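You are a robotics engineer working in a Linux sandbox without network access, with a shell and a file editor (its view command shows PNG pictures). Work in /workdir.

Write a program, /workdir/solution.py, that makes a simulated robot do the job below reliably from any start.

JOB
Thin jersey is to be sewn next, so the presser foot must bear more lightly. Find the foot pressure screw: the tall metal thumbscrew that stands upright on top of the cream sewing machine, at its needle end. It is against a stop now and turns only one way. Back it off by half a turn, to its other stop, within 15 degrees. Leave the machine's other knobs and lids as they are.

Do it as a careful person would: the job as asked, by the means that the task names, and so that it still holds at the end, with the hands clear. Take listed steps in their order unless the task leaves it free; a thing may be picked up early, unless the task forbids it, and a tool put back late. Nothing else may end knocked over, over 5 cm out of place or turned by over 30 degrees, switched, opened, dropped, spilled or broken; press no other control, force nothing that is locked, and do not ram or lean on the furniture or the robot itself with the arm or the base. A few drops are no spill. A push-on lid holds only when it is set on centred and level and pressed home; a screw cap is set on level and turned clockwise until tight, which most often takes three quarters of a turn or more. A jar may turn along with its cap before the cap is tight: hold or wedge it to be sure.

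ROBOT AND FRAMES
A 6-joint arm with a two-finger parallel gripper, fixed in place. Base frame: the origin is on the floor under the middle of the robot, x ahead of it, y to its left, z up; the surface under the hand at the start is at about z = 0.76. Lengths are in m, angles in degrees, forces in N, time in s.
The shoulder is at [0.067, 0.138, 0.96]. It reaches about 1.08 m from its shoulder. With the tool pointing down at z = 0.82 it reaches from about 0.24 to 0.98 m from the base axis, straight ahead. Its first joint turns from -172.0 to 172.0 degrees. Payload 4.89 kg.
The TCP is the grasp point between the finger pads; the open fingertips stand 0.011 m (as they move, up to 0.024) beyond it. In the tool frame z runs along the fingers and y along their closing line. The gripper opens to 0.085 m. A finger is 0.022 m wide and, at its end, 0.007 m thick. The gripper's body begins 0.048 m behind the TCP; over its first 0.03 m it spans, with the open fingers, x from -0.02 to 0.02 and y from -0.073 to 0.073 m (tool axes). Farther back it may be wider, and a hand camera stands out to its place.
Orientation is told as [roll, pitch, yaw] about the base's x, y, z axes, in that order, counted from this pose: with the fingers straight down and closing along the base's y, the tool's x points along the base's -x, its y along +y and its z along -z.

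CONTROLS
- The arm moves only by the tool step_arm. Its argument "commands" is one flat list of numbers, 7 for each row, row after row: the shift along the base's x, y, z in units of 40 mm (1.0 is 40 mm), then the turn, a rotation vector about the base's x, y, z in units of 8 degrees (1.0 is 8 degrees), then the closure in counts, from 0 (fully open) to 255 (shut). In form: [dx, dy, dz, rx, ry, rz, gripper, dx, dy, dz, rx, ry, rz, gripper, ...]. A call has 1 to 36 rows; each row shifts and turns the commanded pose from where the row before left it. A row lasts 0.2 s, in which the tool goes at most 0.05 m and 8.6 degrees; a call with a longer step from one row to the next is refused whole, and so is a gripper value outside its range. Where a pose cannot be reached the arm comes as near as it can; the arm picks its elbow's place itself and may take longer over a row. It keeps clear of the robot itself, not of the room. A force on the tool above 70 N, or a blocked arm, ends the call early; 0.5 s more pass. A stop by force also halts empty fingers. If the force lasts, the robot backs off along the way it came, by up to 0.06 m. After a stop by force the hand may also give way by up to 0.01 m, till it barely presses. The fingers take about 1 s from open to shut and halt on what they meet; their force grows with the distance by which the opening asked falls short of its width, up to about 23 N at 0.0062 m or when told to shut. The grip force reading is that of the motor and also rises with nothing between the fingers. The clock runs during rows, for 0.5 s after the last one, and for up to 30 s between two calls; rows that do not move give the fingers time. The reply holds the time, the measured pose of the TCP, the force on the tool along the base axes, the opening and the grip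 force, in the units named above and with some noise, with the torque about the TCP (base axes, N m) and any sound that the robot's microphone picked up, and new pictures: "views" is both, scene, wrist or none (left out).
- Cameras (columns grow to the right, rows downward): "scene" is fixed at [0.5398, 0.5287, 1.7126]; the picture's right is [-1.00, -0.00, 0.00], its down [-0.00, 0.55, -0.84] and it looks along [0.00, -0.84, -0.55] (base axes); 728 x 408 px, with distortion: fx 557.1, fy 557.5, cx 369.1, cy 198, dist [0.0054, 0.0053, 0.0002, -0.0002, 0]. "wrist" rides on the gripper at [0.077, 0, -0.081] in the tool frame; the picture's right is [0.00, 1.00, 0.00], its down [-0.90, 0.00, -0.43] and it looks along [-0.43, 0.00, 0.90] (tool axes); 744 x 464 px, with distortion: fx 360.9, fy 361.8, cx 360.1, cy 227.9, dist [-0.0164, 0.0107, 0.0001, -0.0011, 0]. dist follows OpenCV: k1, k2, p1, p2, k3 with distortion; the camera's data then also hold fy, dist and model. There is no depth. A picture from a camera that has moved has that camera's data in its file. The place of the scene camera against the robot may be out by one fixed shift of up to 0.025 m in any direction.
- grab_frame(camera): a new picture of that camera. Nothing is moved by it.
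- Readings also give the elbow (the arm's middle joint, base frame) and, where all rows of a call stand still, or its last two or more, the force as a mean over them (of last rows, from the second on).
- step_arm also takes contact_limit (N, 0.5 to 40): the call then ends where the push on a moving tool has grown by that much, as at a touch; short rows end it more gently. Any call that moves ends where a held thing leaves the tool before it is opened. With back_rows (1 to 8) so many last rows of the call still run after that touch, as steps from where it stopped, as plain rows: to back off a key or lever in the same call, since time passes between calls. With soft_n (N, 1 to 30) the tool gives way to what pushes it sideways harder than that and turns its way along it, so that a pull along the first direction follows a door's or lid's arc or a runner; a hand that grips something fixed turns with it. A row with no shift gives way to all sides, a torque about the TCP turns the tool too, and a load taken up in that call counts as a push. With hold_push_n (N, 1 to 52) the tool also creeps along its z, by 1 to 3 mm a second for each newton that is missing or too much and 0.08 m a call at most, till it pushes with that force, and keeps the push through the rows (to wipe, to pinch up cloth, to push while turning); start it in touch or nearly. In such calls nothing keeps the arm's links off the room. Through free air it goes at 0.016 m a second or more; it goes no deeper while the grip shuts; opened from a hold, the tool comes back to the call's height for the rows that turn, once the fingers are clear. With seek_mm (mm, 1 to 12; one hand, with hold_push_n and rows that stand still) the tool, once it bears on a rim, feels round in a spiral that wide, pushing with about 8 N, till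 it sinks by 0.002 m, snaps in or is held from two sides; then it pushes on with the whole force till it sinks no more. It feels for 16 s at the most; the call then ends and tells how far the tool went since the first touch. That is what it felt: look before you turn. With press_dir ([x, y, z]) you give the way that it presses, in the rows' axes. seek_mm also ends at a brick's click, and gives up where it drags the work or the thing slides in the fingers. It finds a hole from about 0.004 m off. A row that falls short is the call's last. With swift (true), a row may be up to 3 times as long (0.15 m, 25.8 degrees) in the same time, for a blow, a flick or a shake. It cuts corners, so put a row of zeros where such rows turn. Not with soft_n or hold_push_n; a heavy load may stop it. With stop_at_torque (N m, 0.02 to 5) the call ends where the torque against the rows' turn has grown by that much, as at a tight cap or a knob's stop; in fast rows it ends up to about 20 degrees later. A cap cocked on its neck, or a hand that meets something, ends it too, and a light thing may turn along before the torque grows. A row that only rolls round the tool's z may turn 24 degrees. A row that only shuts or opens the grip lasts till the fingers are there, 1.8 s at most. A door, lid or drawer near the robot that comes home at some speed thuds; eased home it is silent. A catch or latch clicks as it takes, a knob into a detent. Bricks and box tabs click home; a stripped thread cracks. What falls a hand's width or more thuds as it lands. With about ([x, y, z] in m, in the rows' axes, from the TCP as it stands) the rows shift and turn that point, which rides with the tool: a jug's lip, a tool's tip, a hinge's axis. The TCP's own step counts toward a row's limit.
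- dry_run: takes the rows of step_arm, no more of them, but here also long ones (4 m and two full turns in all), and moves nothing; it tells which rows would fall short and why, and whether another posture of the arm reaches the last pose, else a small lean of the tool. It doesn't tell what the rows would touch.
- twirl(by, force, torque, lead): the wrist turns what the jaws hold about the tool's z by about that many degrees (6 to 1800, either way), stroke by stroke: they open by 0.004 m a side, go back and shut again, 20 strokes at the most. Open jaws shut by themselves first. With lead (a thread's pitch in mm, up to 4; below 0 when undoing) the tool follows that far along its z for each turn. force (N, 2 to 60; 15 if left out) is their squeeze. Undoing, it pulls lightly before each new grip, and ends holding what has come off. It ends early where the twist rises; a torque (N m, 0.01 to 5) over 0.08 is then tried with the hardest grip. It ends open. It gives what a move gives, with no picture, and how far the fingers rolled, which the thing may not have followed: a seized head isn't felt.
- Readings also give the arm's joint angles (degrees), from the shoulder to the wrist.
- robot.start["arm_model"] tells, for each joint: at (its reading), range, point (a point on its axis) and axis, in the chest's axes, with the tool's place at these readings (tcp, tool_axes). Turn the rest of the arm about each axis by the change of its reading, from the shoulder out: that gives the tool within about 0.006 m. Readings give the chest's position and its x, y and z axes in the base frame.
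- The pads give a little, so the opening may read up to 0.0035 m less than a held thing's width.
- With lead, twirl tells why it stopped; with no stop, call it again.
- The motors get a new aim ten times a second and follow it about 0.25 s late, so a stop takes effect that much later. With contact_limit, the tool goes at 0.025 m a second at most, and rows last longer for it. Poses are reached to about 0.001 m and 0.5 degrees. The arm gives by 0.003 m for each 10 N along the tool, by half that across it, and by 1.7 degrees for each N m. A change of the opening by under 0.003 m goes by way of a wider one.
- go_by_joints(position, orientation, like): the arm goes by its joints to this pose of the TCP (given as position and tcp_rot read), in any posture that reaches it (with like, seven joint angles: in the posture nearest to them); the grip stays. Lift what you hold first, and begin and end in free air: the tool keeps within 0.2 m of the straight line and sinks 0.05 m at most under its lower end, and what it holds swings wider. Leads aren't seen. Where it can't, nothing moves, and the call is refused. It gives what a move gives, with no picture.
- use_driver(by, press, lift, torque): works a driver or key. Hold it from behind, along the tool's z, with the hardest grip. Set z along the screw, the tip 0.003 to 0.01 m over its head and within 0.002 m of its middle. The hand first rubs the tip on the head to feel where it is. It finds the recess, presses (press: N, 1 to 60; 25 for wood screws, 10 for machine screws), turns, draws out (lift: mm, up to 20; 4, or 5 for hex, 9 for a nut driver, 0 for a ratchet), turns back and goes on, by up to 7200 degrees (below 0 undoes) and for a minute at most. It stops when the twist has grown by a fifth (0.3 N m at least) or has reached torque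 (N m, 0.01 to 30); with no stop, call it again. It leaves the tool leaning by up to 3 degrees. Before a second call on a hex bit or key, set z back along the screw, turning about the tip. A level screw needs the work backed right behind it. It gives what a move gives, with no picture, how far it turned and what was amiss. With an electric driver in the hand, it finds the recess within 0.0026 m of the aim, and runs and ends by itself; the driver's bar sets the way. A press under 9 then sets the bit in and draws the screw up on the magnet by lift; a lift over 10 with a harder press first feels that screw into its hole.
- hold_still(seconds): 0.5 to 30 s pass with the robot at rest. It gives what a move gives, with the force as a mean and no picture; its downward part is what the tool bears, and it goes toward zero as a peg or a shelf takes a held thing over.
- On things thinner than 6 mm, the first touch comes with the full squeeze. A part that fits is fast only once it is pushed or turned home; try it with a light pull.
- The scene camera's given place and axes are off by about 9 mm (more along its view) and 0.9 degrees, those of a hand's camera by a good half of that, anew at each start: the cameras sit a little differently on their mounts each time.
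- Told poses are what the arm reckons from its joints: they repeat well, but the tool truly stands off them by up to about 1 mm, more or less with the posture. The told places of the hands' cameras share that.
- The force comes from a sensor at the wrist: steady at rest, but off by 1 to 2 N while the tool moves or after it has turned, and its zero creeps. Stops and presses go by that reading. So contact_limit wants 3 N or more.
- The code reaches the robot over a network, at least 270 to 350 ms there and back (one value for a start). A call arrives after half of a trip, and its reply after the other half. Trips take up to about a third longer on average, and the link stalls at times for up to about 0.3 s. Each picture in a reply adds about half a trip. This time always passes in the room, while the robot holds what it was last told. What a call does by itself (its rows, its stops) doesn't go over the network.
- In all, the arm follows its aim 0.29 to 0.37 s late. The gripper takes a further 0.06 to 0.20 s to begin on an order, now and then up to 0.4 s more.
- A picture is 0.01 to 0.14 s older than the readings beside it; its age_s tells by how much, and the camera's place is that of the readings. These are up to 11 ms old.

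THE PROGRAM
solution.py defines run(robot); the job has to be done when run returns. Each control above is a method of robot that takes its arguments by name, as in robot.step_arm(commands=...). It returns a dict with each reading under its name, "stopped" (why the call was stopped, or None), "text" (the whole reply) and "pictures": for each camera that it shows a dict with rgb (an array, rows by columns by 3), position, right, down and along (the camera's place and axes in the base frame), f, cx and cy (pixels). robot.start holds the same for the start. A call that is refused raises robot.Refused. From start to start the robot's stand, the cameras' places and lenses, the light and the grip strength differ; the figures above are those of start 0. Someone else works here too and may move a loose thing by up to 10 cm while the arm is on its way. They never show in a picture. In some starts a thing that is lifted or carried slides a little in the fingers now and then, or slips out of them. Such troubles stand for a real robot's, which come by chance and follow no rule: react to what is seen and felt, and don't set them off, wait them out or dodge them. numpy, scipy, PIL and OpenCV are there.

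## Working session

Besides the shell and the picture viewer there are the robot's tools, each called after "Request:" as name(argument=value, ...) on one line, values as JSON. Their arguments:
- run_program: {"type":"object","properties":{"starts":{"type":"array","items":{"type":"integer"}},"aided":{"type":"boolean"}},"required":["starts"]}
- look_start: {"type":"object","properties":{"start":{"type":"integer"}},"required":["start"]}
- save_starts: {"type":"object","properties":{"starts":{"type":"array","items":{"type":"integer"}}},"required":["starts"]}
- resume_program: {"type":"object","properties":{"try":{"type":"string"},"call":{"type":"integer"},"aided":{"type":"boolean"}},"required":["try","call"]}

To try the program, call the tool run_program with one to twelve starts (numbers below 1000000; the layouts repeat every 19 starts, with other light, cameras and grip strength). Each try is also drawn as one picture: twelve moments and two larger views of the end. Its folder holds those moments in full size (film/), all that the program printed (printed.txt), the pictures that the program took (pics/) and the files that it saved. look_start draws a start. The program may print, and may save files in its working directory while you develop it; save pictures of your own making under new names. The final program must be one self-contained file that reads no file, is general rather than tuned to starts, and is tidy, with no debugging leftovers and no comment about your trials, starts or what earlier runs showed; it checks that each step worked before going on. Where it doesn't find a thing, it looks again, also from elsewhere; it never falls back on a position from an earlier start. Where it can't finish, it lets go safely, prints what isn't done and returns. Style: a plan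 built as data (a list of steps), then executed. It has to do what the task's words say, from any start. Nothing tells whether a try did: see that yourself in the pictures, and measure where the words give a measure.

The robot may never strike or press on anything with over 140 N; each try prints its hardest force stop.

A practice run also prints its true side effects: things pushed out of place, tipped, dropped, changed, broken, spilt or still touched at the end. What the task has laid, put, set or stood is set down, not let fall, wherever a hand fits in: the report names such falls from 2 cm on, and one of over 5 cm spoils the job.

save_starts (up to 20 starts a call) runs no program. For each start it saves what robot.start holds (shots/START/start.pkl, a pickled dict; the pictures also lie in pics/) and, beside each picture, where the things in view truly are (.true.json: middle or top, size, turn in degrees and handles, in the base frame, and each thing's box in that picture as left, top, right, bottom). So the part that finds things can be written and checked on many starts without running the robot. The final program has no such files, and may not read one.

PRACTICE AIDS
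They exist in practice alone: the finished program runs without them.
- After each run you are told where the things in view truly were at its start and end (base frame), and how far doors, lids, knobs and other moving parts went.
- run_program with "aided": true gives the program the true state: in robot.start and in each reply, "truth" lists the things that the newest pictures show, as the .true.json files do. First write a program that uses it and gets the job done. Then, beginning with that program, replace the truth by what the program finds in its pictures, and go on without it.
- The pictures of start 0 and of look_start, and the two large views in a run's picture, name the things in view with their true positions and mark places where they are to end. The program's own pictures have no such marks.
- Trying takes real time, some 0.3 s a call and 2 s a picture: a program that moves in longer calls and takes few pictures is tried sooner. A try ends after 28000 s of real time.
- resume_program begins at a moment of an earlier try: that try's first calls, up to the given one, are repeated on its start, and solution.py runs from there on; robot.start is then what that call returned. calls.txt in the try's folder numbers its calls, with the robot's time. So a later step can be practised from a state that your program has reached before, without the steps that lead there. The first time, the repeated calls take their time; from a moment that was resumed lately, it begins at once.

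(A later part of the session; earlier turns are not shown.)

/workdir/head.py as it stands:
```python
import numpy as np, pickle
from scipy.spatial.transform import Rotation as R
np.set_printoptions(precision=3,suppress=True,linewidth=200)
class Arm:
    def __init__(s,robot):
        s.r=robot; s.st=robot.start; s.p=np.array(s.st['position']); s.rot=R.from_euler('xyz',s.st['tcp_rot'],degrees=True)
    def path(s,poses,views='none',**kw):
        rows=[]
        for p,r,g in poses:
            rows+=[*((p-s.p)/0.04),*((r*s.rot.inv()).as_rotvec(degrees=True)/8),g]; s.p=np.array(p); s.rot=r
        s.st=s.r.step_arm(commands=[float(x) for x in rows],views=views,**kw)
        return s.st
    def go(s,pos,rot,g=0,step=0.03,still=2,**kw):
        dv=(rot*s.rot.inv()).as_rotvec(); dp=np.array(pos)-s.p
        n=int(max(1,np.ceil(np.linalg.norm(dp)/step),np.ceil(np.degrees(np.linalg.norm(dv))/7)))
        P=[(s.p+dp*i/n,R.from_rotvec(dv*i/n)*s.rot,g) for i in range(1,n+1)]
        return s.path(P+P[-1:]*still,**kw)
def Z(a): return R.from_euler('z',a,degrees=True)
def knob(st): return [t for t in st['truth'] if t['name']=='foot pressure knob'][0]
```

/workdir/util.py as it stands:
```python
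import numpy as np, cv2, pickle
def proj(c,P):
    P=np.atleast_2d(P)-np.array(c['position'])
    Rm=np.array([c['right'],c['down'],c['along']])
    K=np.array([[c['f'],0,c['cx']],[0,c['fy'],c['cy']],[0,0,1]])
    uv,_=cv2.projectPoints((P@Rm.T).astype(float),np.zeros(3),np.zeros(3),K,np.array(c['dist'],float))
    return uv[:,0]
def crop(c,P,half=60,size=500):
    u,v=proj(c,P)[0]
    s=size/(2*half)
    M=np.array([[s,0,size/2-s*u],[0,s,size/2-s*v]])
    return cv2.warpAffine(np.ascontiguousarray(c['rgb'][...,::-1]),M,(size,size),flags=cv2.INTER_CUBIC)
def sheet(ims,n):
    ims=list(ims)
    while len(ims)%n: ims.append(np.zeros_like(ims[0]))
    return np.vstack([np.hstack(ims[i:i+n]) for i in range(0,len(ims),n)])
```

View /workdir/view/a.jpg

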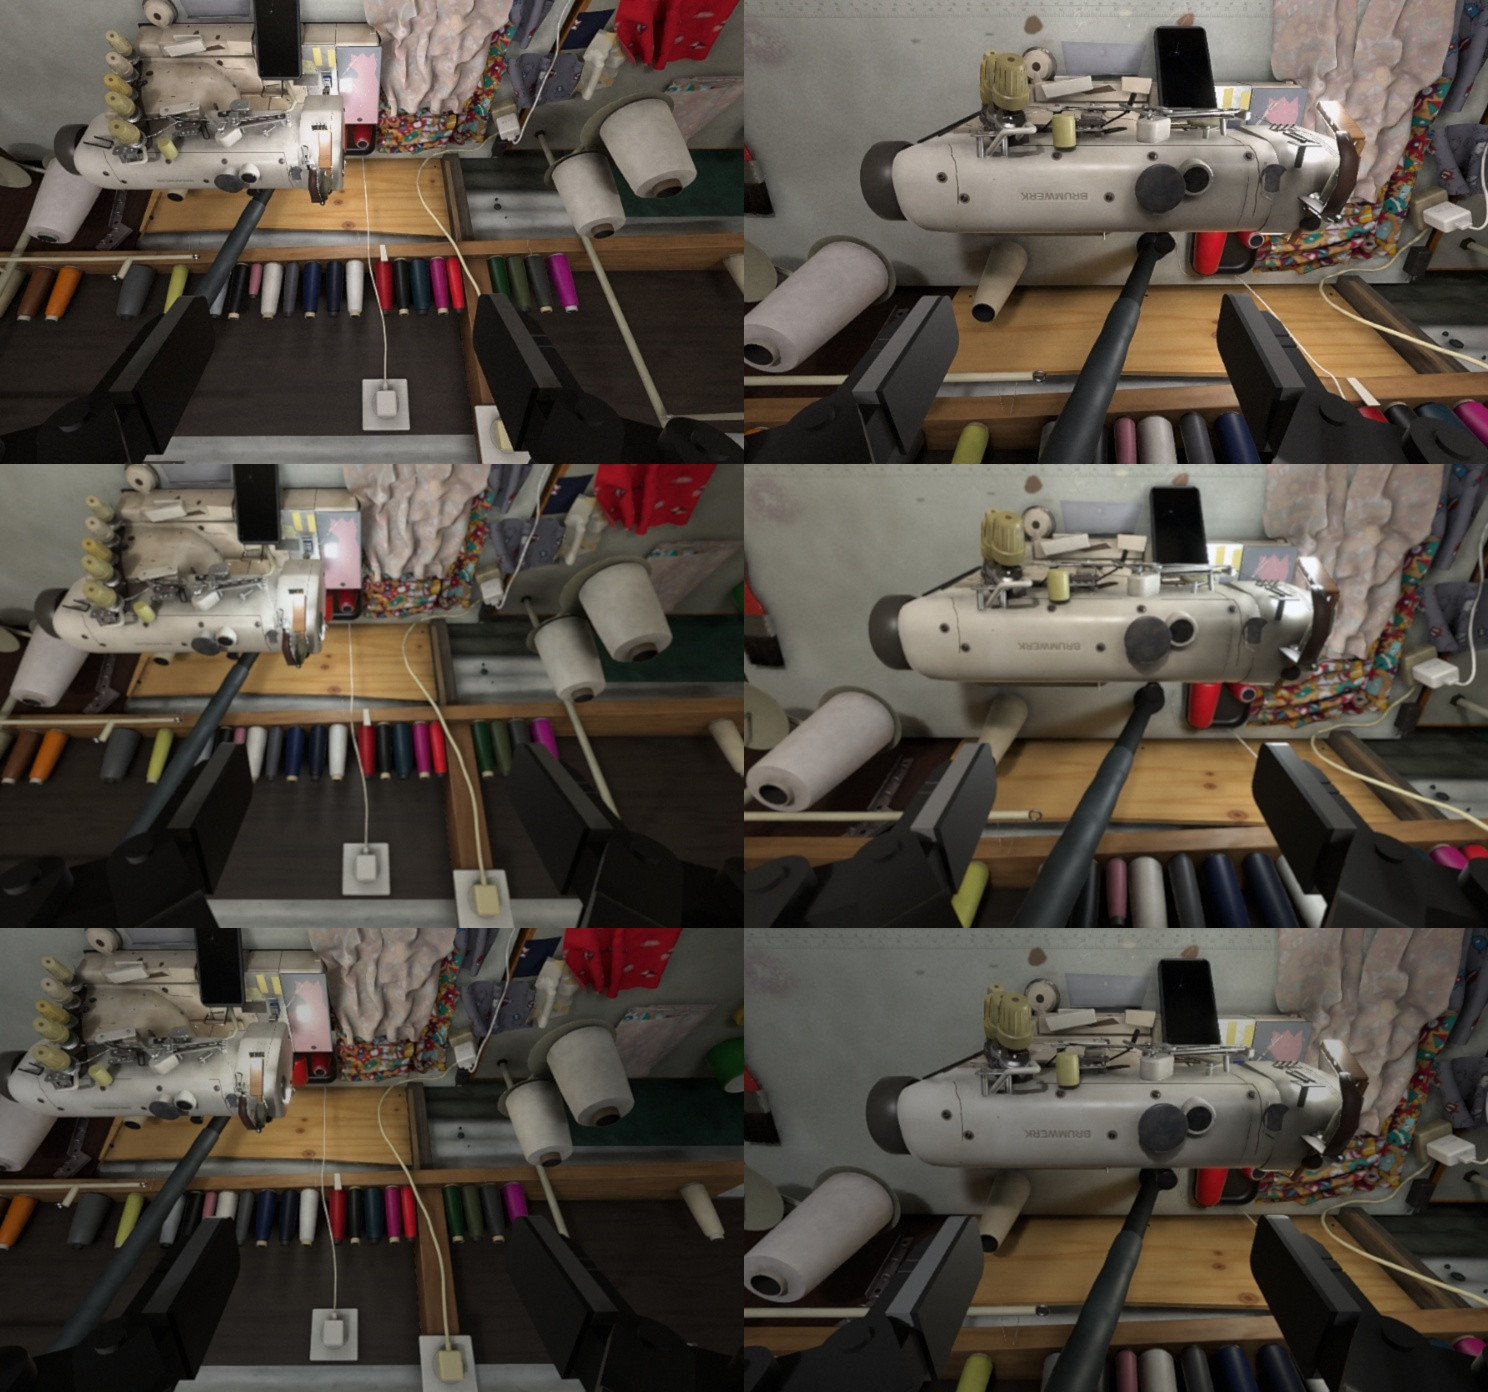

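```bash
cd /workdir; cat head.py > solution.py; cat >> solution.py <<'E'
def run(robot):
    a=Arm(robot)
    print(a.st['elbow'])
    for d in [(0.2,0.28,-0.04,0,-35,0),(0.2,0.28,-0.04,0,0,0),(0.2,0.25,-0.09,0,-25,0),(0,0,-0.09,0,0,0),(0.1,0,0,0,0,0),(0,0.1,0,0,0,0),(0,-0.1,0,0,0,0),(0,0,0.1,0,0,0),(0,0,0,0,-25,0)]:
        r=robot.dry_run(commands=[x/0.04/12 for x in d[:3]].__add__([x/8/12 for x in d[3:]]+[0])*12)
        print(d,{k:v for k,v in r.items() if k!='pictures'})
E
```

```text
(no output)
```

Request:
run_program(starts=[3], aided=true)

```text
start 3: the program ran to its end; ended at 3 s after 9 calls; force stops 0; side effects: none; picture: runs/008_start3/film.png
truly, at the start (base frame, m): foot pressure knob middle [0.752, -0.149, 1.074], turned to 0.0 degrees (shut 0.0, open 180.0)
truly, at the end (base frame, m): foot pressure knob middle [0.752, -0.149, 1.074], turned to 0.0 degrees (shut 0.0, open 180.0)
truly, parts that move: foot pressure knob turns from 0 (shut) to 180 (open) degrees: 0 at the start, 0 to 0 on the way, 0 at the end
he arm would meet the robot's body; short by 0.005 m and 0.0 degrees; another posture of the arm reaches the last pose)", 'truth': [{'name': 'foot pressure knob', 'centre': [0.752, -0.149, 1.074], 'handles': [[0.752, -0.149, 1.072]], 'moves': 'turns', 'axis': [0.0, 0.0, -1.0], 'pivot': [0.752, -0.149, 1.082], 'now': 0.0, 'shut_open': [0.0, 180.0]}]}
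(0.1, 0, 0, 0, 0, 0) {'stopped': None, 'text': 'every row is in reach', 'every row is in reach': '', 'truth': [{'name': 'foot pressure knob', 'centre': [0.752, -0.149, 1.074], 'handles': [[0.752, -0.149, 1.072]], 'moves': 'turns', 'axis': [0.0, 0.0, -1.0], 'pivot': [0.752, -0.149, 1.082], 'now': 0.0, 'shut_open': [0.0, 180.0]}]}
(0, 0.1, 0, 0, 0, 0) {'stopped': None, 'text': "would fall short: row 1, 2, 3, 4, 5, 6, 7, 8, 9, 10, 11, 12 (row 1: the arm would meet the robot's body; short by 0.006 m and 0.0 degrees; no clear posture reaches the last pose from here; it does with the tool turned by [-11.0, 11.0, 0.0] degrees about the base axes)", 'would fall short': "row 1, 2, 3, 4, 5, 6, 7, 8, 9, 10, 11, 12 (row 1: the arm would meet the robot's body; short by 0.006 m and 0.0 degrees; no clear posture reaches the last pose from here; it does with the tool turned by [-11.0, 11.0, 0.0] degrees about the base axes)", 'truth': [{'name': 'foot pressure knob', 'centre': [0.752, -0.149, 1.074], 'handles': [[0.752, -0.149, 1.072]], 'moves': 'turns', 'axis': [0.0, 0.0, -1.0], 'pivot': [0.752, -0.149, 1.082], 'now': 0.0, 'shut_open': [0.0, 180.0]}]}
(0, -0.1, 0, 0, 0, 0) {'stopped': None, 'text': 'every row is in reach', 'every row is in reach': '', 'truth': [{'name': 'foot pressure knob', 'centre': [0.752, -0.149, 1.074], 'handles': [[0.752, -0.149, 1.072]], 'moves': 'turns', 'axis': [0.0, 0.0, -1.0], 'pivot': [0.752, -0.149, 1.082], 'now': 0.0, 'shut_open': [0.0, 180.0]}]}
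(0, 0, 0.1, 0, 0, 0) {'stopped': None, 'text': 'every row is in reach', 'every row is in reach': '', 'truth': [{'name': 'foot pressure knob', 'centre': [0.752, -0.149, 1.074], 'handles': [[0.752, -0.149, 1.072]], 'moves': 'turns', 'axis': [0.0, 0.0, -1.0], 'pivot': [0.752, -0.149, 1.082], 'now': 0.0, 'shut_open': [0.0, 180.0]}]}
(0, 0, 0, 0, -25, 0) {'stopped': None, 'text': 'every row is in reach', 'every row is in reach': '', 'truth': [{'name': 'foot pressure knob', 'centre': [0.752, -0.149, 1.074], 'handles': [[0.752, -0.149, 1.072]], 'moves': 'turns', 'axis': [0.0, 0.0, -1.0], 'pivot': [0.752, -0.149, 1.082], 'now': 0.0, 'shut_open': [0.0, 180.0]}]}
```

View /workdir/shots/3/pics/000_scene.png

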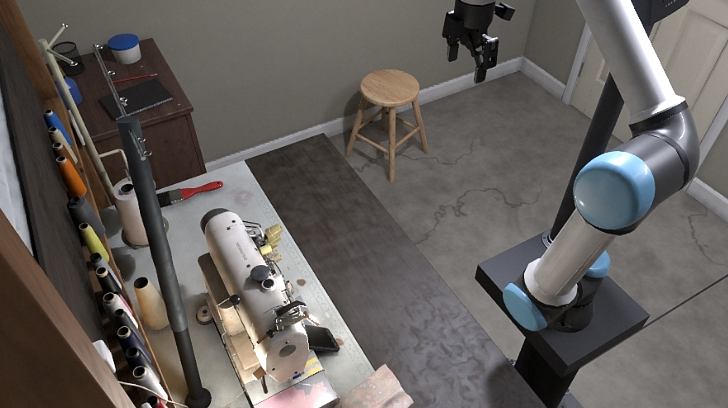

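```bash
cd /workdir; grep -o "^([^)]*) {'stopped': None, 'text': .\{1,90\}" runs/008_start3/printed.txt | head -4; cat > per.py <<'E'
import cv2, numpy as np
from scipy import ndimage
from scipy.optimize import least_squares, minimize
from scipy.spatial.transform import Rotation

TABLE_Z = 0.76

class View:
    """One picture of the wrist camera with its lens and pose."""

    def __init__(self, picture):
        self.K = np.array([[picture["f"], 0, picture["cx"]],
                           [0, picture.get("fy", picture["f"]), picture["cy"]], [0, 0, 1.0]])
        dist = np.array(picture.get("dist", np.zeros(5)), float)
        self.size = picture["rgb"].shape[1::-1]
        maps = cv2.initUndistortRectifyMap(self.K, dist, None, self.K, self.size, cv2.CV_32FC1)
        self.rgb = cv2.remap(np.ascontiguousarray(picture["rgb"], np.uint8), *maps,
                             cv2.INTER_CUBIC, borderMode=cv2.BORDER_REPLICATE)
        self.grey = cv2.cvtColor(self.rgb, cv2.COLOR_RGB2GRAY)
        axes = np.array([picture["right"], picture["down"], picture["along"]], float).T
        self.told = np.array(picture["position"], float), Rotation.from_matrix(axes).as_matrix()
        self.origin, self.axes = self.told

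    def remount(self, mount):
        origin, axes = self.told
        self.origin = origin + axes @ mount[3:]
        self.axes = axes @ Rotation.from_rotvec(mount[:3]).as_matrix()

    def project(self, points):
        q = (points - self.origin) @ self.axes @ self.K.T
        return q[..., :2] / q[..., 2:]

    def rays(self, pixels):
        ones = np.ones(pixels.shape[:-1] + (1,))
        return np.concatenate([pixels, ones], -1) @ (self.axes @ np.linalg.inv(self.K)).T


def point_cloud(views, near, far, planes=96, window=7):
    ref = views[-1]
    def mean(image):
        return cv2.blur(image, (window, window))
    def smooth(view):
        return cv2.GaussianBlur(view.grey.astype(np.float32), (0, 0), 0.7)
    a = smooth(ref)
    mean_a = mean(a)
    var_a = mean(a * a) - mean_a ** 2
    best = np.full(a.shape, -1, np.float32)
    depth = np.zeros(a.shape, np.float32)
    others = [(v, smooth(v)) for v in views[:-1]]
    for inverse in np.linspace(1 / far, 1 / near, planes):
        score = 0
        for view, image in others:
            H = view.K @ view.axes.T @ (ref.axes + np.outer(ref.origin - view.origin, [0, 0, inverse])) @ np.linalg.inv(ref.K)
            b = cv2.warpPerspective(image, H, ref.size, flags=cv2.INTER_LINEAR | cv2.WARP_INVERSE_MAP)
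            mean_b = mean(b)
            var_b = mean(b * b) - mean_b ** 2
            score = score + (mean(a * b) - mean_a * mean_b) / np.sqrt((var_a + 2) * (var_b + 2))
        score = cv2.blur(score, (3, 3)) / len(others)
        depth[score > best] = 1 / inverse
        best = np.maximum(best, score)
    steady = ndimage.maximum_filter(depth, 5) - ndimage.minimum_filter(depth, 5) < 0.06 * depth
    rows, columns = np.nonzero((best > 0.6) & steady & (depth > 1.02 * near) & (depth < 0.98 * far))
    points = ref.origin + ref.rays(np.c_[columns, rows]) * depth[rows, columns, None]
    return points, cv2.blur(ref.rgb, (3, 3))[rows, columns].astype(float)
E
cat > t1.py <<'E'
from per import *
from util import sheet
import pickle,time
ims=[]
for s in (1,5,9):
    d=pickle.load(open(f'runs/007_start{s}/data.pkl','rb'))
    V=[View(c) for c in d['A']]
    t=time.time(); P,C=point_cloud(V,0.25,1.3); print(time.time()-t,len(P))
    top=np.full((500,700,3),(90,40,0),np.uint8); side=top.copy()
    for p,c in zip(P[np.argsort(P[:,2])],C[np.argsort(P[:,2])]):
        if p[2]>0.93: cv2.circle(top,(int(400+p[1]*600),int((p[0]-0.4)*600)),1,c[::-1].tolist(),-1)
        if p[0]<0.85: cv2.circle(side,(int(400+p[1]*600),int((1.5-p[2])*600)),1,c[::-1].tolist(),-1)
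    uv=V[-1].project(P).round().astype(int); im=np.zeros((500,744,3),np.uint8)
    im[uv[:,1],uv[:,0]]=cv2.applyColorMap(np.clip((P[:,2]-0.75)/0.4*255,0,255).astype(np.uint8)[:,None],cv2.COLORMAP_TURBO)[:,0]
    ims+=[im[:,:700],top,side]
cv2.imwrite('view/a.jpg',cv2.resize(sheet(ims,3),None,fx=.8,fy=.8,interpolation=cv2.INTER_AREA))
E
python t1.py
```

```text
(0.2, 0.28, -0.04, 0, -35, 0) {'stopped': None, 'text': "would fall short: row 1, 2, 3, 4, 5, 6, 7, 8, 9, 10, 11, 12 (row 1: the arm would meet th
(0.2, 0.28, -0.04, 0, 0, 0) {'stopped': None, 'text': 'every row is in reach', 'every row is in reach': '', 'truth': [{'name': 'foot pressure kn
(0.2, 0.25, -0.09, 0, -25, 0) {'stopped': None, 'text': "would fall short: row 1, 2, 3, 4, 5, 6, 7, 8, 9, 10, 11, 12 (row 1: the arm would meet th
(0, 0, -0.09, 0, 0, 0) {'stopped': None, 'text': "would fall short: row 1, 2, 3, 4, 5, 6, 7, 8, 9, 10, 11, 12 (row 1: the arm would meet th
1.0137345790863037 144656
0.8600080013275146 146047
0.8383450508117676 146959
```

View /workdir/view/a.jpg

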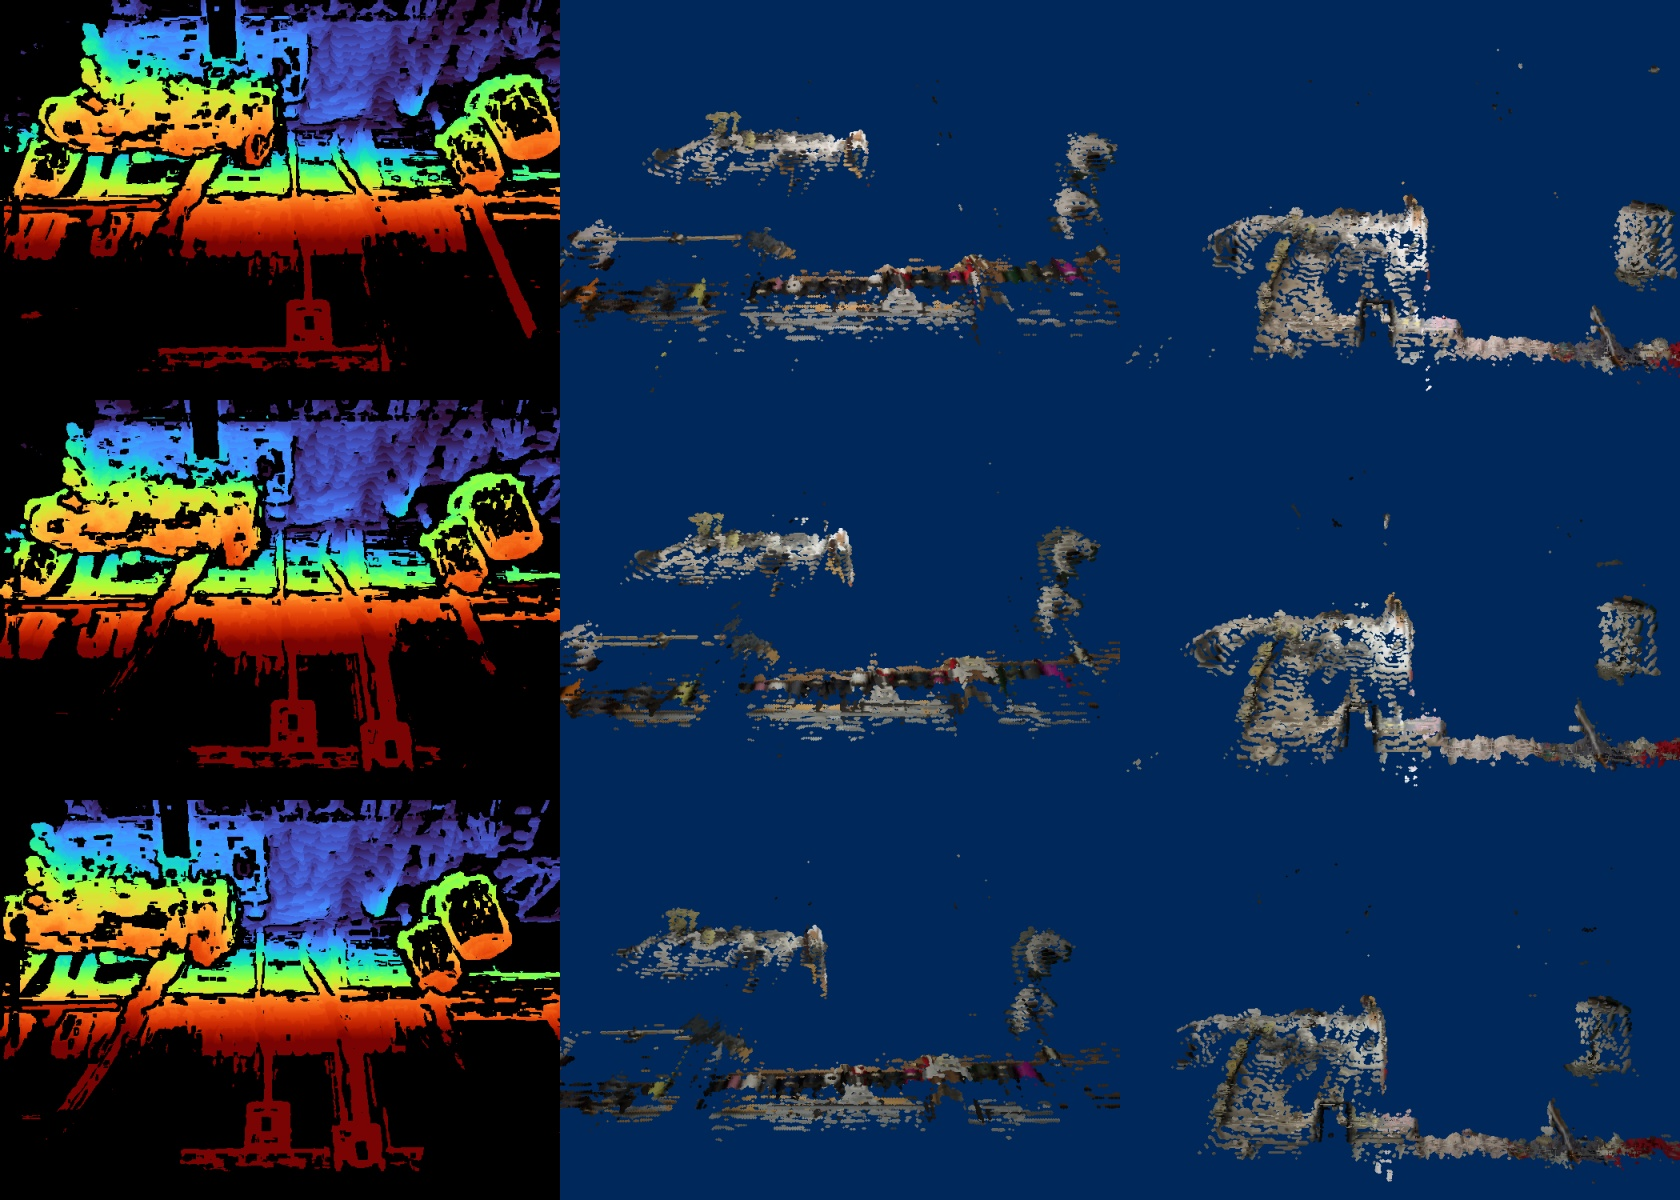

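```bash
cd /workdir; cat >> per.py <<'E'


def find_needle_end(points, colours):
    """Returns the top of the machine's needle end and the heading of its back, or None."""
    cell = 0.01
    high = points[:, 2] > TABLE_Z + 0.17
    pale = (colours.min(1) > 0.65 * colours.max(1)) & (colours.mean(1) > 0.8 * np.median(colours))
    points, pale = points[high], pale[high]
    if len(points) < 1000:
        return None
    cells = tuple(((points[:, :2] - points[:, :2].min(0)) / cell).astype(int).T)
    count = np.zeros([c.max() + 1 for c in cells])
    np.add.at(count, cells, 1)
    labels = ndimage.label(count >= 8, np.ones((3, 3)))[0][cells]
    for label in 1 + np.argsort(-np.bincount(labels, pale)[1:])[:5]:
        body = points[labels == label]
        along = np.linalg.eigh(np.cov(body[:, :2].T))[1][:, 1]
        back = np.array([along[1], -along[0]])
        (s0, t0), (s1, t1) = np.percentile(body[:, :2] @ np.c_[along, back], [0.5, 99.5], axis=0)
        s = body[:, :2] @ along
        ends = [body[s < s0 + 0.07], body[s > s1 - 0.07]]
        tops = [np.percentile(end[:, 2], 97) for end in ends]
        print(label, len(body), np.round([s1-s0,t1-t0,pale[labels==label].mean(),*tops],3),end=' ')
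        if not (0.3 < s1 - s0 < 0.65 and 0.06 < t1 - t0 < 0.25 and max(tops) < TABLE_Z + 0.42 and pale[labels == label].mean() > 0.4):
            continue
        end = ends[np.argmax(tops)]
        if tops[0] > tops[1]:
            along, back = -along, -back
        crest = end[end[:, 2] > max(tops) - 0.015]
        xy = along * np.median(crest[:, :2] @ along) + back * np.percentile(crest[:, :2] @ back, 85)
        return np.append(xy, max(tops)), np.degrees(np.arctan2(back[1], back[0]))
    return None


def calibrate(views):
    sift = cv2.SIFT_create(nfeatures=1500, contrastThreshold=0.015, enable_precise_upscale=True)
    features = []
    for view in views:
        spots, codes = sift.detectAndCompute(view.grey, None)
        features.append((np.array([spot.pt for spot in spots]), codes))
    pairs = []
    for i in range(len(views)):
        for j in range(i):
            (a, codes_a), (b, codes_b) = features[i], features[j]
            matches = [m for m, other in cv2.BFMatcher().knnMatch(codes_a, codes_b, k=2) if m.distance < 0.7 * other.distance]
            a, b = a[[m.queryIdx for m in matches]], b[[m.trainIdx for m in matches]]
            moved = np.linalg.norm(a - b, axis=1) > 4
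            pairs.append((views[i], a[moved], views[j], b[moved]))

    def misses(mount):
        for view in views:
            view.remount(mount)
        out = []
        for one, a, two, b in pairs:
            base = two.origin - one.origin
            normal_a, normal_b = np.cross(base, one.rays(a)), np.cross(base, two.rays(b))
            out.append(one.K[0, 0] * (normal_a * two.rays(b)).sum(1) / np.sqrt((normal_a ** 2 + normal_b ** 2).sum(1)))
        return np.concatenate(out)
    spread = np.array([0.01] * 3 + [0.005] * 3)
    mount = np.zeros(6)
    for scale in (5, 1.5, 0.5):
        mount = least_squares(lambda m: np.append(misses(m), 0.3 * m / spread), mount, loss="cauchy", f_scale=scale, x_scale=spread).x
    e = abs(misses(mount))
    return mount, (e < 0.7).sum(), len(e)
E
cat > t2.py <<'E'
from per import *
from util import sheet
import pickle,time
np.set_printoptions(precision=2,suppress=True,linewidth=200)
ims=[]; M={}
for s in (0,1,4,5,8,9,13,16,18):
    d=pickle.load(open(f'runs/007_start{s}/data.pkl','rb'))
    V=[View(c) for c in d['A']]
    g,h=find_needle_end(*point_cloud(V,0.25,1.3))
    print(s,1e3*(g-d['k']-(0,0,0.011)),round(h,1))
    W=[View(c) for c in d['C']]
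    t=time.time(); m,n,N=calibrate(W); print('    ',np.degrees(m[:3]),m[3:]*1e3,n,N,round(time.time()-t,1))
    M[s]=(g,h,m)
    if s in (1,5,9,16,18):
      for v in W:
        u,w=v.project(d['k']+(0,0,0.011)); z=2.4
        im=cv2.warpAffine(v.rgb[...,::-1].copy(),np.array([[z,0,110-z*u],[0,z,150-z*w]]),(220,220),flags=cv2.INTER_CUBIC)
        im=(255*(im/255.)**0.7).astype(np.uint8); cv2.circle(im,(110,150),1,(0,0,255),-1); ims.append(im)
pickle.dump(M,open('M.pkl','wb'))
cv2.imwrite('view/a.jpg',sheet(ims,8))
E
python t2.py
```

```text
2 18201 [0.43 0.14 0.72 1.04 1.09] 0 [-2.72 -8.42  2.85] -2.8
     [-0.05  0.09  0.17] [ 1.68 -0.35  1.41] 1440 2163 1.0
2 17915 [0.44 0.14 0.73 1.03 1.09] 1 [ -8.   -15.14   1.7 ] 0.6
     [-0.23  0.23  0.34] [ 5.34  0.53 -0.2 ] 1496 2373 1.2
5 17159 [0.44 0.14 0.77 1.02 1.08] 4 [-2.03 -9.55 -3.88] 1.2
     [-0.43  0.08  0.03] [-0.79  0.48 -8.93] 1439 2217 1.1
1 17894 [0.44 0.14 0.76 1.03 1.08] 5 [-3.63  1.16 -1.38] 0.4
     [ 0.29 -0.26 -0.01] [-6.19  7.2  -3.64] 1681 2412 1.0
2 20259 [0.43 0.14 0.76 1.04 1.09] 8 [-10.25  -5.98   9.02] -1.1
     [ 0.49  0.28 -0.07] [-2.74  3.97 11.06] 1734 2669 1.0
1 17844 [0.42 0.14 0.75 1.04 1.09] 9 [-9.1  -2.89  1.9 ] -3.0
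     [0.07 0.02 0.11] [-3.65  3.56  8.29] 1602 2442 1.1
2 17962 [0.44 0.14 0.77 1.04 1.09] 13 [ -2.1  -13.69   2.04] 0.1
     [ 0.16  0.28 -0.02] [1.5  2.02 0.97] 1656 2485 1.1
7 17123 [0.44 0.14 0.77 1.02 1.08] 16 [-1.12 -4.58 -2.41] -0.3
     [ 0.33 -0.31 -0.25] [ 0.22  6.66 -1.23] 1332 2104 1.1
4 17266 [0.44 0.14 0.77 1.03 1.08] 18 [15.23 -6.47 -3.18] 0.2
     [-0.09 -0.25  0.09] [  1.17  -3.94 -14.1 ] 1481 2321 1.2
```

View /workdir/view/a.jpg

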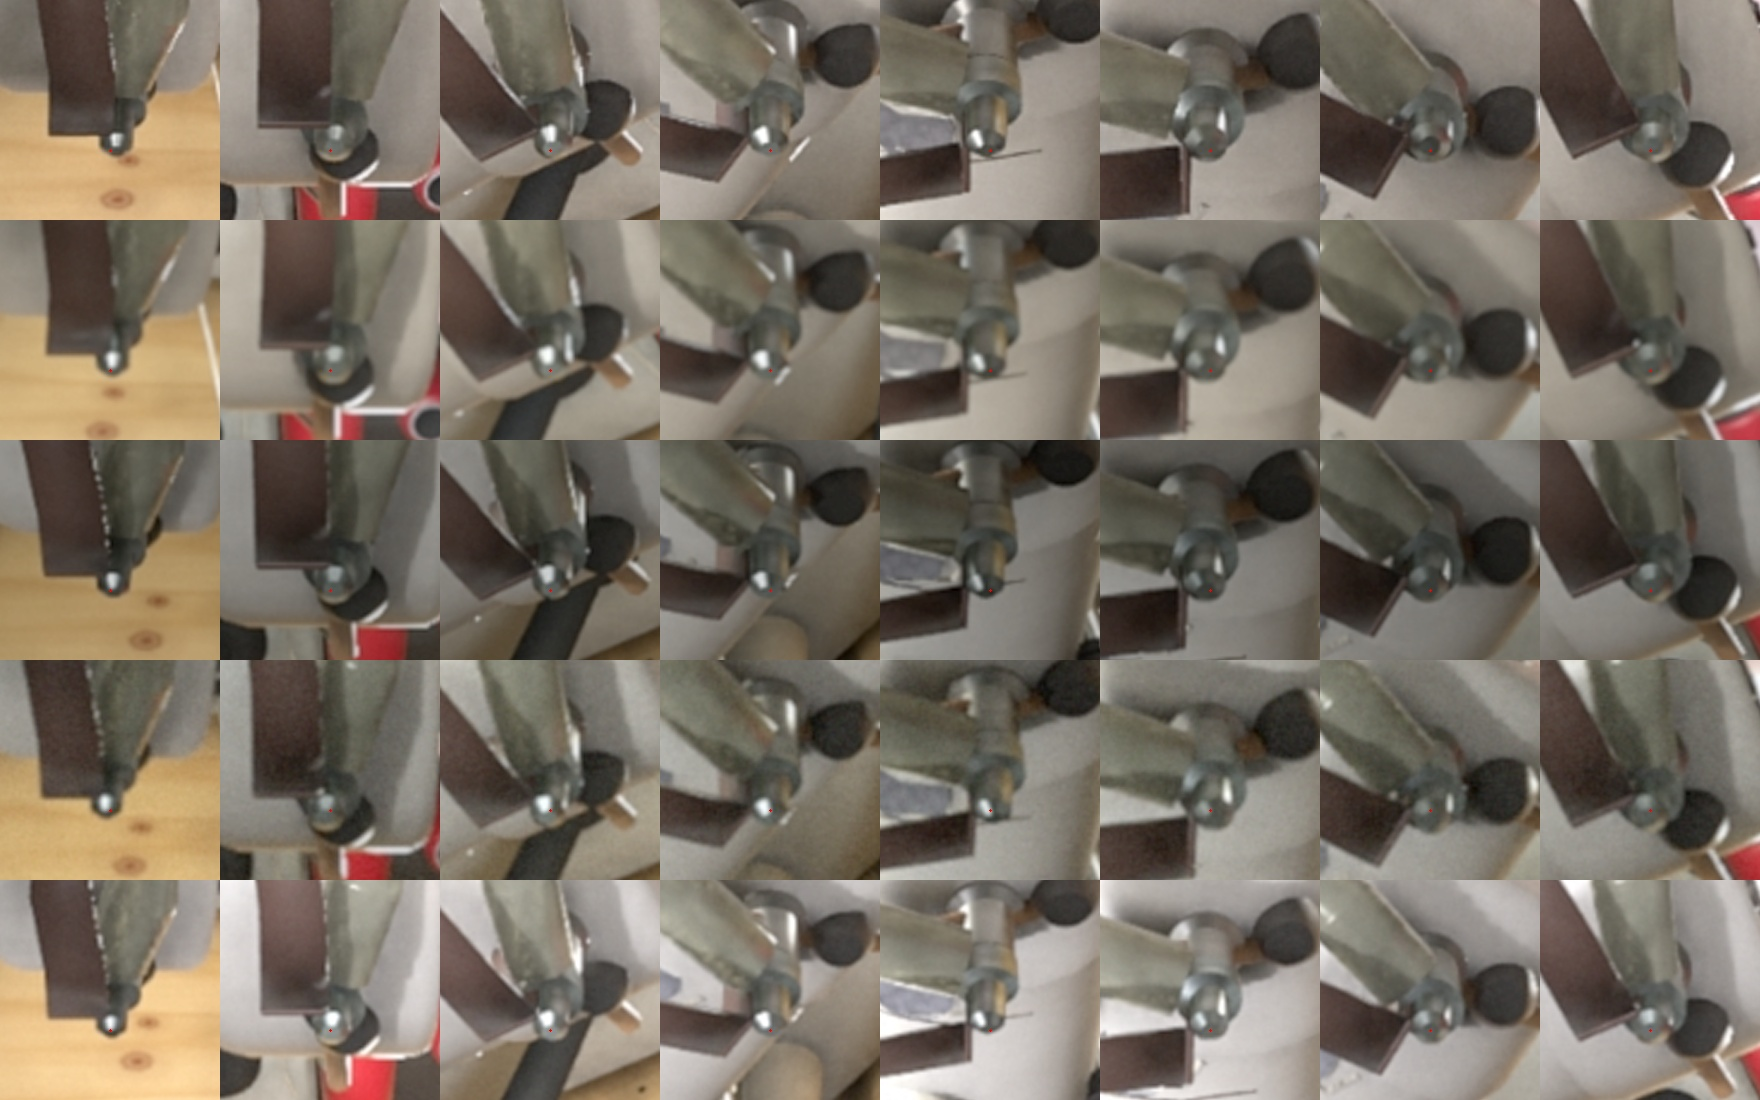

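```bash
cd /workdir; sed -i '/print(label, len(body)/d' per.py; cat >> per.py <<'E'


HEAD_PROFILE = [(0.002, 0.0), (0.0041, -0.0024), (0.0043, -0.009)]
GUARD_CORNERS = np.array([[-0.030, -0.0006, 0.0045], [-0.004, -0.0006, -0.0024],
                          [-0.004, -0.0154, -0.0024], [-0.030, -0.0154, 0.0045]])

def about_z(degrees):
    return Rotation.from_euler("z", degrees, degrees=True)

def outline(view, corners, open_ends):
    """Points 1 mm apart on the outline of a convex body, with outward normals in the picture."""
    pixels = view.project(corners)
    hull = cv2.convexHull(pixels.astype(np.float32), returnPoints=False)[:, 0]
    points, normals = [], []
    for i, j in zip(hull, np.roll(hull, -1)):
        if open_ends[i] and open_ends[j]:
            continue
        n = max(1, round(np.linalg.norm(corners[j] - corners[i]) / 0.0015))
        du, dv = (pixels[j] - pixels[i]) / np.linalg.norm(pixels[j] - pixels[i])
        points += [corners[i] + (corners[j] - corners[i]) * (k + 0.5) / n for k in range(n)]
        normals += [(dv, -du)] * n
    return np.array(points), np.array(normals)

def shapes(top, heading):
    angles = np.linspace(0, 2 * np.pi, 20, endpoint=False)
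    head = np.array([[r * np.cos(a), r * np.sin(a), z] for r, z in HEAD_PROFILE for a in angles])
    return [(top + head, head[:, 2] == HEAD_PROFILE[-1][1]),
            (top + about_z(heading).apply(GUARD_CORNERS), [True, False, False, True])]

def slopes(view, blur):
    image = cv2.GaussianBlur(np.sqrt(view.rgb[..., :2].mean(2, dtype=np.float32) / view.grey.mean()), (0, 0), blur)
    return np.dstack(np.gradient(image)[::-1]).astype(np.float32) * blur

def outline_match(views, edges, shape, shifts):
    total = 0
    for view, edge in zip(views, edges):
        points, normals = outline(view, *shape)
        pixels = view.project(shifts[:, None] + points).astype(np.float32)
        slope = cv2.remap(edge, pixels, None, cv2.INTER_CUBIC)
        total = total + ((slope * normals).sum(2) / (np.linalg.norm(slope, axis=2) + 0.1)).mean(1)
    return total / len(views)

def find_screw(views, guess, heading):
    def best(top, heading, edges, reach, step, parts):
        steps = np.arange(-reach, reach + step / 2, step)
        shifts = np.stack(np.meshgrid(steps, steps, steps), -1).reshape(-1, 3)
        score = sum(np.concatenate([outline_match(views, edges, shape, part) for part in np.array_split(shifts, 1 + len(shifts) // 8000)])
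                    for shape in shapes(top, heading)[parts])
        if reach>0.01:
            far=np.linalg.norm(shifts-shifts[score.argmax()],axis=1)>0.006
            print('coarse %.2f %.2f'%(score.max(),score[far].max()),1e3*(shifts[far][score[far].argmax()]-shifts[score.argmax()]),end=' ')
        return top + shifts[score.argmax()], score.max()
    soft, sharp = ([slopes(view, blur) for view in views] for blur in (2.0, 0.8))
    top, _ = best(guess, heading, soft, 0.032, 0.002, slice(2))
    fits = [(*best(top, h, sharp, 0.003, 0.0005, slice(2)), h) for h in heading + np.arange(-10, 11, 2)]
    top, both, heading = max(fits, key=lambda fit: fit[1])
    top1, _ = best(top, heading, sharp, 0.0008, 0.0001, slice(2))
    top, head = best(top, heading, sharp, 0.0016, 0.0002, slice(1))
    print('%.2f %.2f'%(both, head), 1e3*(top-top1), end=' ')
    return top, heading
E
cat > t3.py <<'E'
from per import *
from util import sheet
import pickle,time
np.set_printoptions(precision=1,suppress=True,linewidth=200)
ims=[]; M=pickle.load(open('M.pkl','rb'))
for s in M:
    d=pickle.load(open(f'runs/007_start{s}/data.pkl','rb'))
    g,h,m=M[s]
    V=[View(c) for c in d['A']]; W=[View(c) for c in d['C']]
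    for use in (W,V+W):
        m,n,N=calibrate(use)
        t=time.time(); top,hh=find_screw(W,g,h)
        print(s,'ERR',1e3*(top-d['k']-(0,0,0.011)),round(hh,1),m[3:]*1e3,round(time.time()-t,1))
    if s in (1,5,16):
      for v in W:
        c=v.project(top); z=3.2
        im=cv2.warpAffine(v.rgb[...,::-1].copy(),np.array([[z,0,130-z*c[0]],[0,z,150-z*c[1]]]),(220,220),flags=cv2.INTER_CUBIC)
        im=(255*(im/255.)**0.7).astype(np.uint8)
        for sh in shapes(top,hh):
            for p in v.project(outline(v,*sh)[0]): cv2.circle(im,tuple(((p-c)*z+(130,150)).round().astype(int)),1,(0,0,255),-1)
        ims.append(im)
cv2.imwrite('view/a.jpg',sheet(ims,8))
E
python t3.py
```

```text
coarse 0.70 0.67 [-6.  0.  0.] 0.68 0.26 [ 0.1  0.  -0.2] 0 ERR [-1.7 -0.4 -0.4] -2.8 [ 1.7 -0.4  1.4] 2.7
coarse 0.69 0.67 [-6.  0.  0.] 0.66 0.26 [-0.1  0.   0. ] 0 ERR [-2.  -0.4 -0.4] -2.8 [ 1.6 -0.6  1.9] 2.7
coarse 0.60 0.57 [-6.  0.  0.] 0.57 0.18 [ 0.1  0.  -0.1] 1 ERR [-1.6  0.7  0.6] -1.4 [ 5.3  0.5 -0.2] 2.6
coarse 0.62 0.55 [-6.  0.  0.] 0.57 0.17 [ 0.2 -0.1 -0.2] 1 ERR [-1.8  0.7  0. ] -1.4 [ 5.2 -0.2 -0.3] 2.5
coarse 0.58 0.55 [-6.  2.  2.] 0.61 0.20 [ 0.   0.  -0.5] 4 ERR [-1.   0.5 -0.8] -2.8 [-0.8  0.5 -8.9] 2.6
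coarse 0.59 0.53 [-6.  0.  2.] 0.56 0.19 [-0.1 -0.1 -0.1] 4 ERR [-1.7 -0.  -1.2] -2.8 [-1.9 -0.3 -3.6] 2.5
coarse 0.60 0.54 [-6.  0.  2.] 0.60 0.20 [ 0.2 -0.3 -0.4] 5 ERR [-1.6 -0.   0.9] -1.6 [-6.2  7.2 -3.6] 2.6
coarse 0.57 0.54 [-6.  0.  0.] 0.55 0.19 [ 0.2 -0.2 -0.5] 5 ERR [-1.9  0.3  0.3] -1.6 [-6.1  6.1 -0.1] 2.6
coarse 0.68 0.55 [-8.  2.  4.] 0.63 0.24 [ 0.   0.  -0.2] 8 ERR [-0.7  0.7  0.2] -3.1 [-2.7  4.  11.1] 2.6
coarse 0.67 0.59 [-8.  0.  2.] 0.62 0.24 [ 0.  -0.1 -0.2] 8 ERR [-1.   0.3  0.4] -3.1 [-3.4  4.2 11.4] 2.6
coarse 0.66 0.61 [-8.  0.  2.] 0.61 0.24 [-0.1  0.2 -0.1] 9 ERR [-1.6  0.1  0.7] -3.0 [-3.7  3.6  8.3] 2.6
coarse 0.67 0.63 [-6.  0.  2.] 0.65 0.25 [ 0.  -0.2 -0.2] 9 ERR [-1.4 -0.1  1.2] -1.0 [-3.7  4.3  4.8] 2.6
coarse 0.68 0.54 [-6.  0.  0.] 0.64 0.23 [0.  0.1 0. ] 13 ERR [ 0.1 -0.4  0.6] -1.9 [1.5 2.  1. ] 2.8
coarse 0.70 0.54 [ 4. -2. -4.] 0.63 0.24 [0.  0.2 0.1] 13 ERR [ 0.1 -0.5  1.3] -1.9 [1.2 2.7 1.5] 2.7
coarse 0.65 0.55 [-6.  0.  2.] 0.63 0.25 [ 0.2 -0.2 -0.5] 16 ERR [ 0.1 -1.8  0.7] -2.3 [ 0.2  6.7 -1.2] 2.6
coarse 0.66 0.53 [-6.  0.  2.] 0.60 0.25 [-0.1 -0.1 -0.2] 16 ERR [-0.3 -1.6  0.9] -2.3 [0.1 6.2 1.6] 2.6
coarse 0.62 0.60 [-6.  0.  0.] 0.60 0.21 [0.  0.1 0.1] 18 ERR [-0.8 -0.3  0.3] -1.8 [  1.2  -3.9 -14.1] 2.6
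coarse 0.59 0.58 [-6. -2. -2.] 0.59 0.23 [-0.1  0.1  0. ] 18 ERR [-0.3  0.2  1.5] -1.8 [  2.1  -2.8 -11.1] 2.6
```

View /workdir/view/a.jpg

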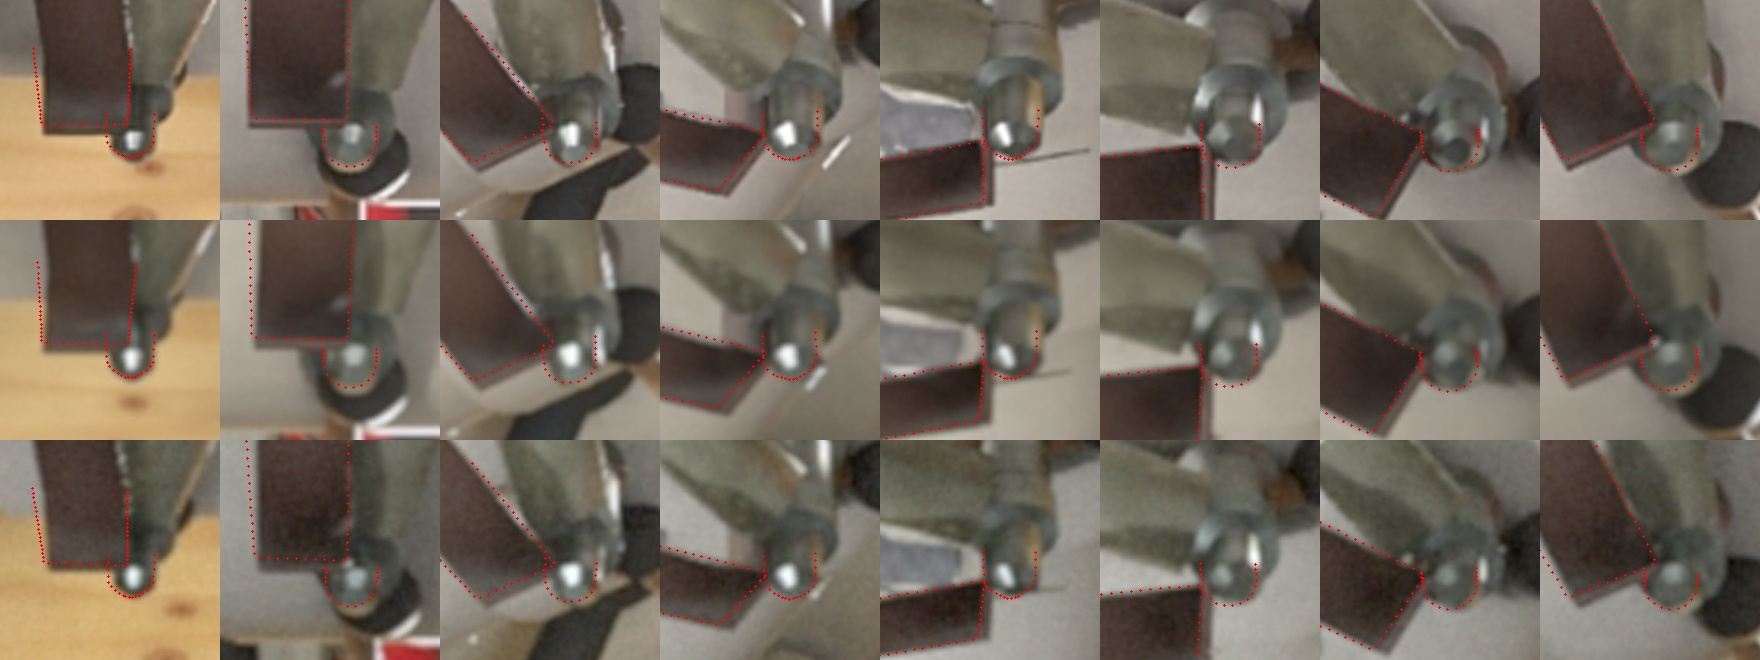

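```bash
cd /workdir; cat > t4.py <<'E'
import per
from per import *
import pickle,io,contextlib
np.set_printoptions(precision=2,suppress=True,linewidth=200)
M=pickle.load(open('M.pkl','rb')); D=[]
for s in M:
    d=pickle.load(open(f'runs/007_start{s}/data.pkl','rb'))
    g,h,m=M[s]; W=[View(c) for c in d['C']]
    for w in W: w.remount(m)
    with contextlib.redirect_stdout(io.StringIO()): top,hh=find_screw(W,g,h)
    D.append((W,[slopes(w,1.0) for w in W],top,d['k']))
pickle.dump(D,open('D.pkl','wb'))
def G(p): return 1e-3*np.array([[-30,p[4],p[6]],[p[0],p[1],p[3]],[p[0],p[2],p[3]],[-30,p[5],p[6]]])
f=lambda p:-np.mean([outline_match(W,E,(t+G(p),[1,0,0,1]),np.zeros((1,3)))[0] for W,E,t,_ in D])
p0=np.array([-4,-0.6,-15.4,-2.4,-0.6,-15.4,4.5])
r=minimize(f,p0,method='Nelder-Mead',options=dict(initial_simplex=np.vstack([p0,p0+0.7*np.eye(7)]),maxfev=500)); print(f(p0),r.fun,r.x)
a=np.linspace(0,2*np.pi,20,endpoint=False)
def H(p):
    h=1e-3*np.array([[p[0]+p[2]*np.cos(t),p[1]+p[2]*np.sin(t),z] for z in (p[3],p[3]-8) for t in a]); return h
f=lambda p:-np.mean([outline_match(W,E,(t+H(p),np.arange(40)>=20),np.zeros((1,3)))[0] for W,E,t,_ in D])
p0=np.array([0.5,1,6.3,-11.5])
r=minimize(f,p0,method='Nelder-Mead',options=dict(initial_simplex=np.vstack([p0,p0+0.7*np.eye(4)]),maxfev=200)); print(f(p0),r.fun,r.x)
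for i in range(8): print(i,np.array([[outline_match(W[i:i+1],E[i:i+1],sh,np.zeros((1,3)))[0] for sh in shapes(t,0)] for W,E,t,_ in D]).mean(0))
E
python t4.py
```

```text
-0.3685927764252334 -0.4651508047622144 [ -4.2   -1.13 -15.38  -2.49   0.29 -13.45   4.56]
-0.0317929559010728 -0.15001670692313157 [  0.67  -0.26   6.96 -10.92]
0 [0.47 0.17]
1 [-0.05  0.23]
2 [0.15 0.38]
3 [0.23 0.5 ]
4 [0.38 0.56]
5 [0.24 0.46]
6 [0.27 0.36]
7 [0.18 0.28]
```

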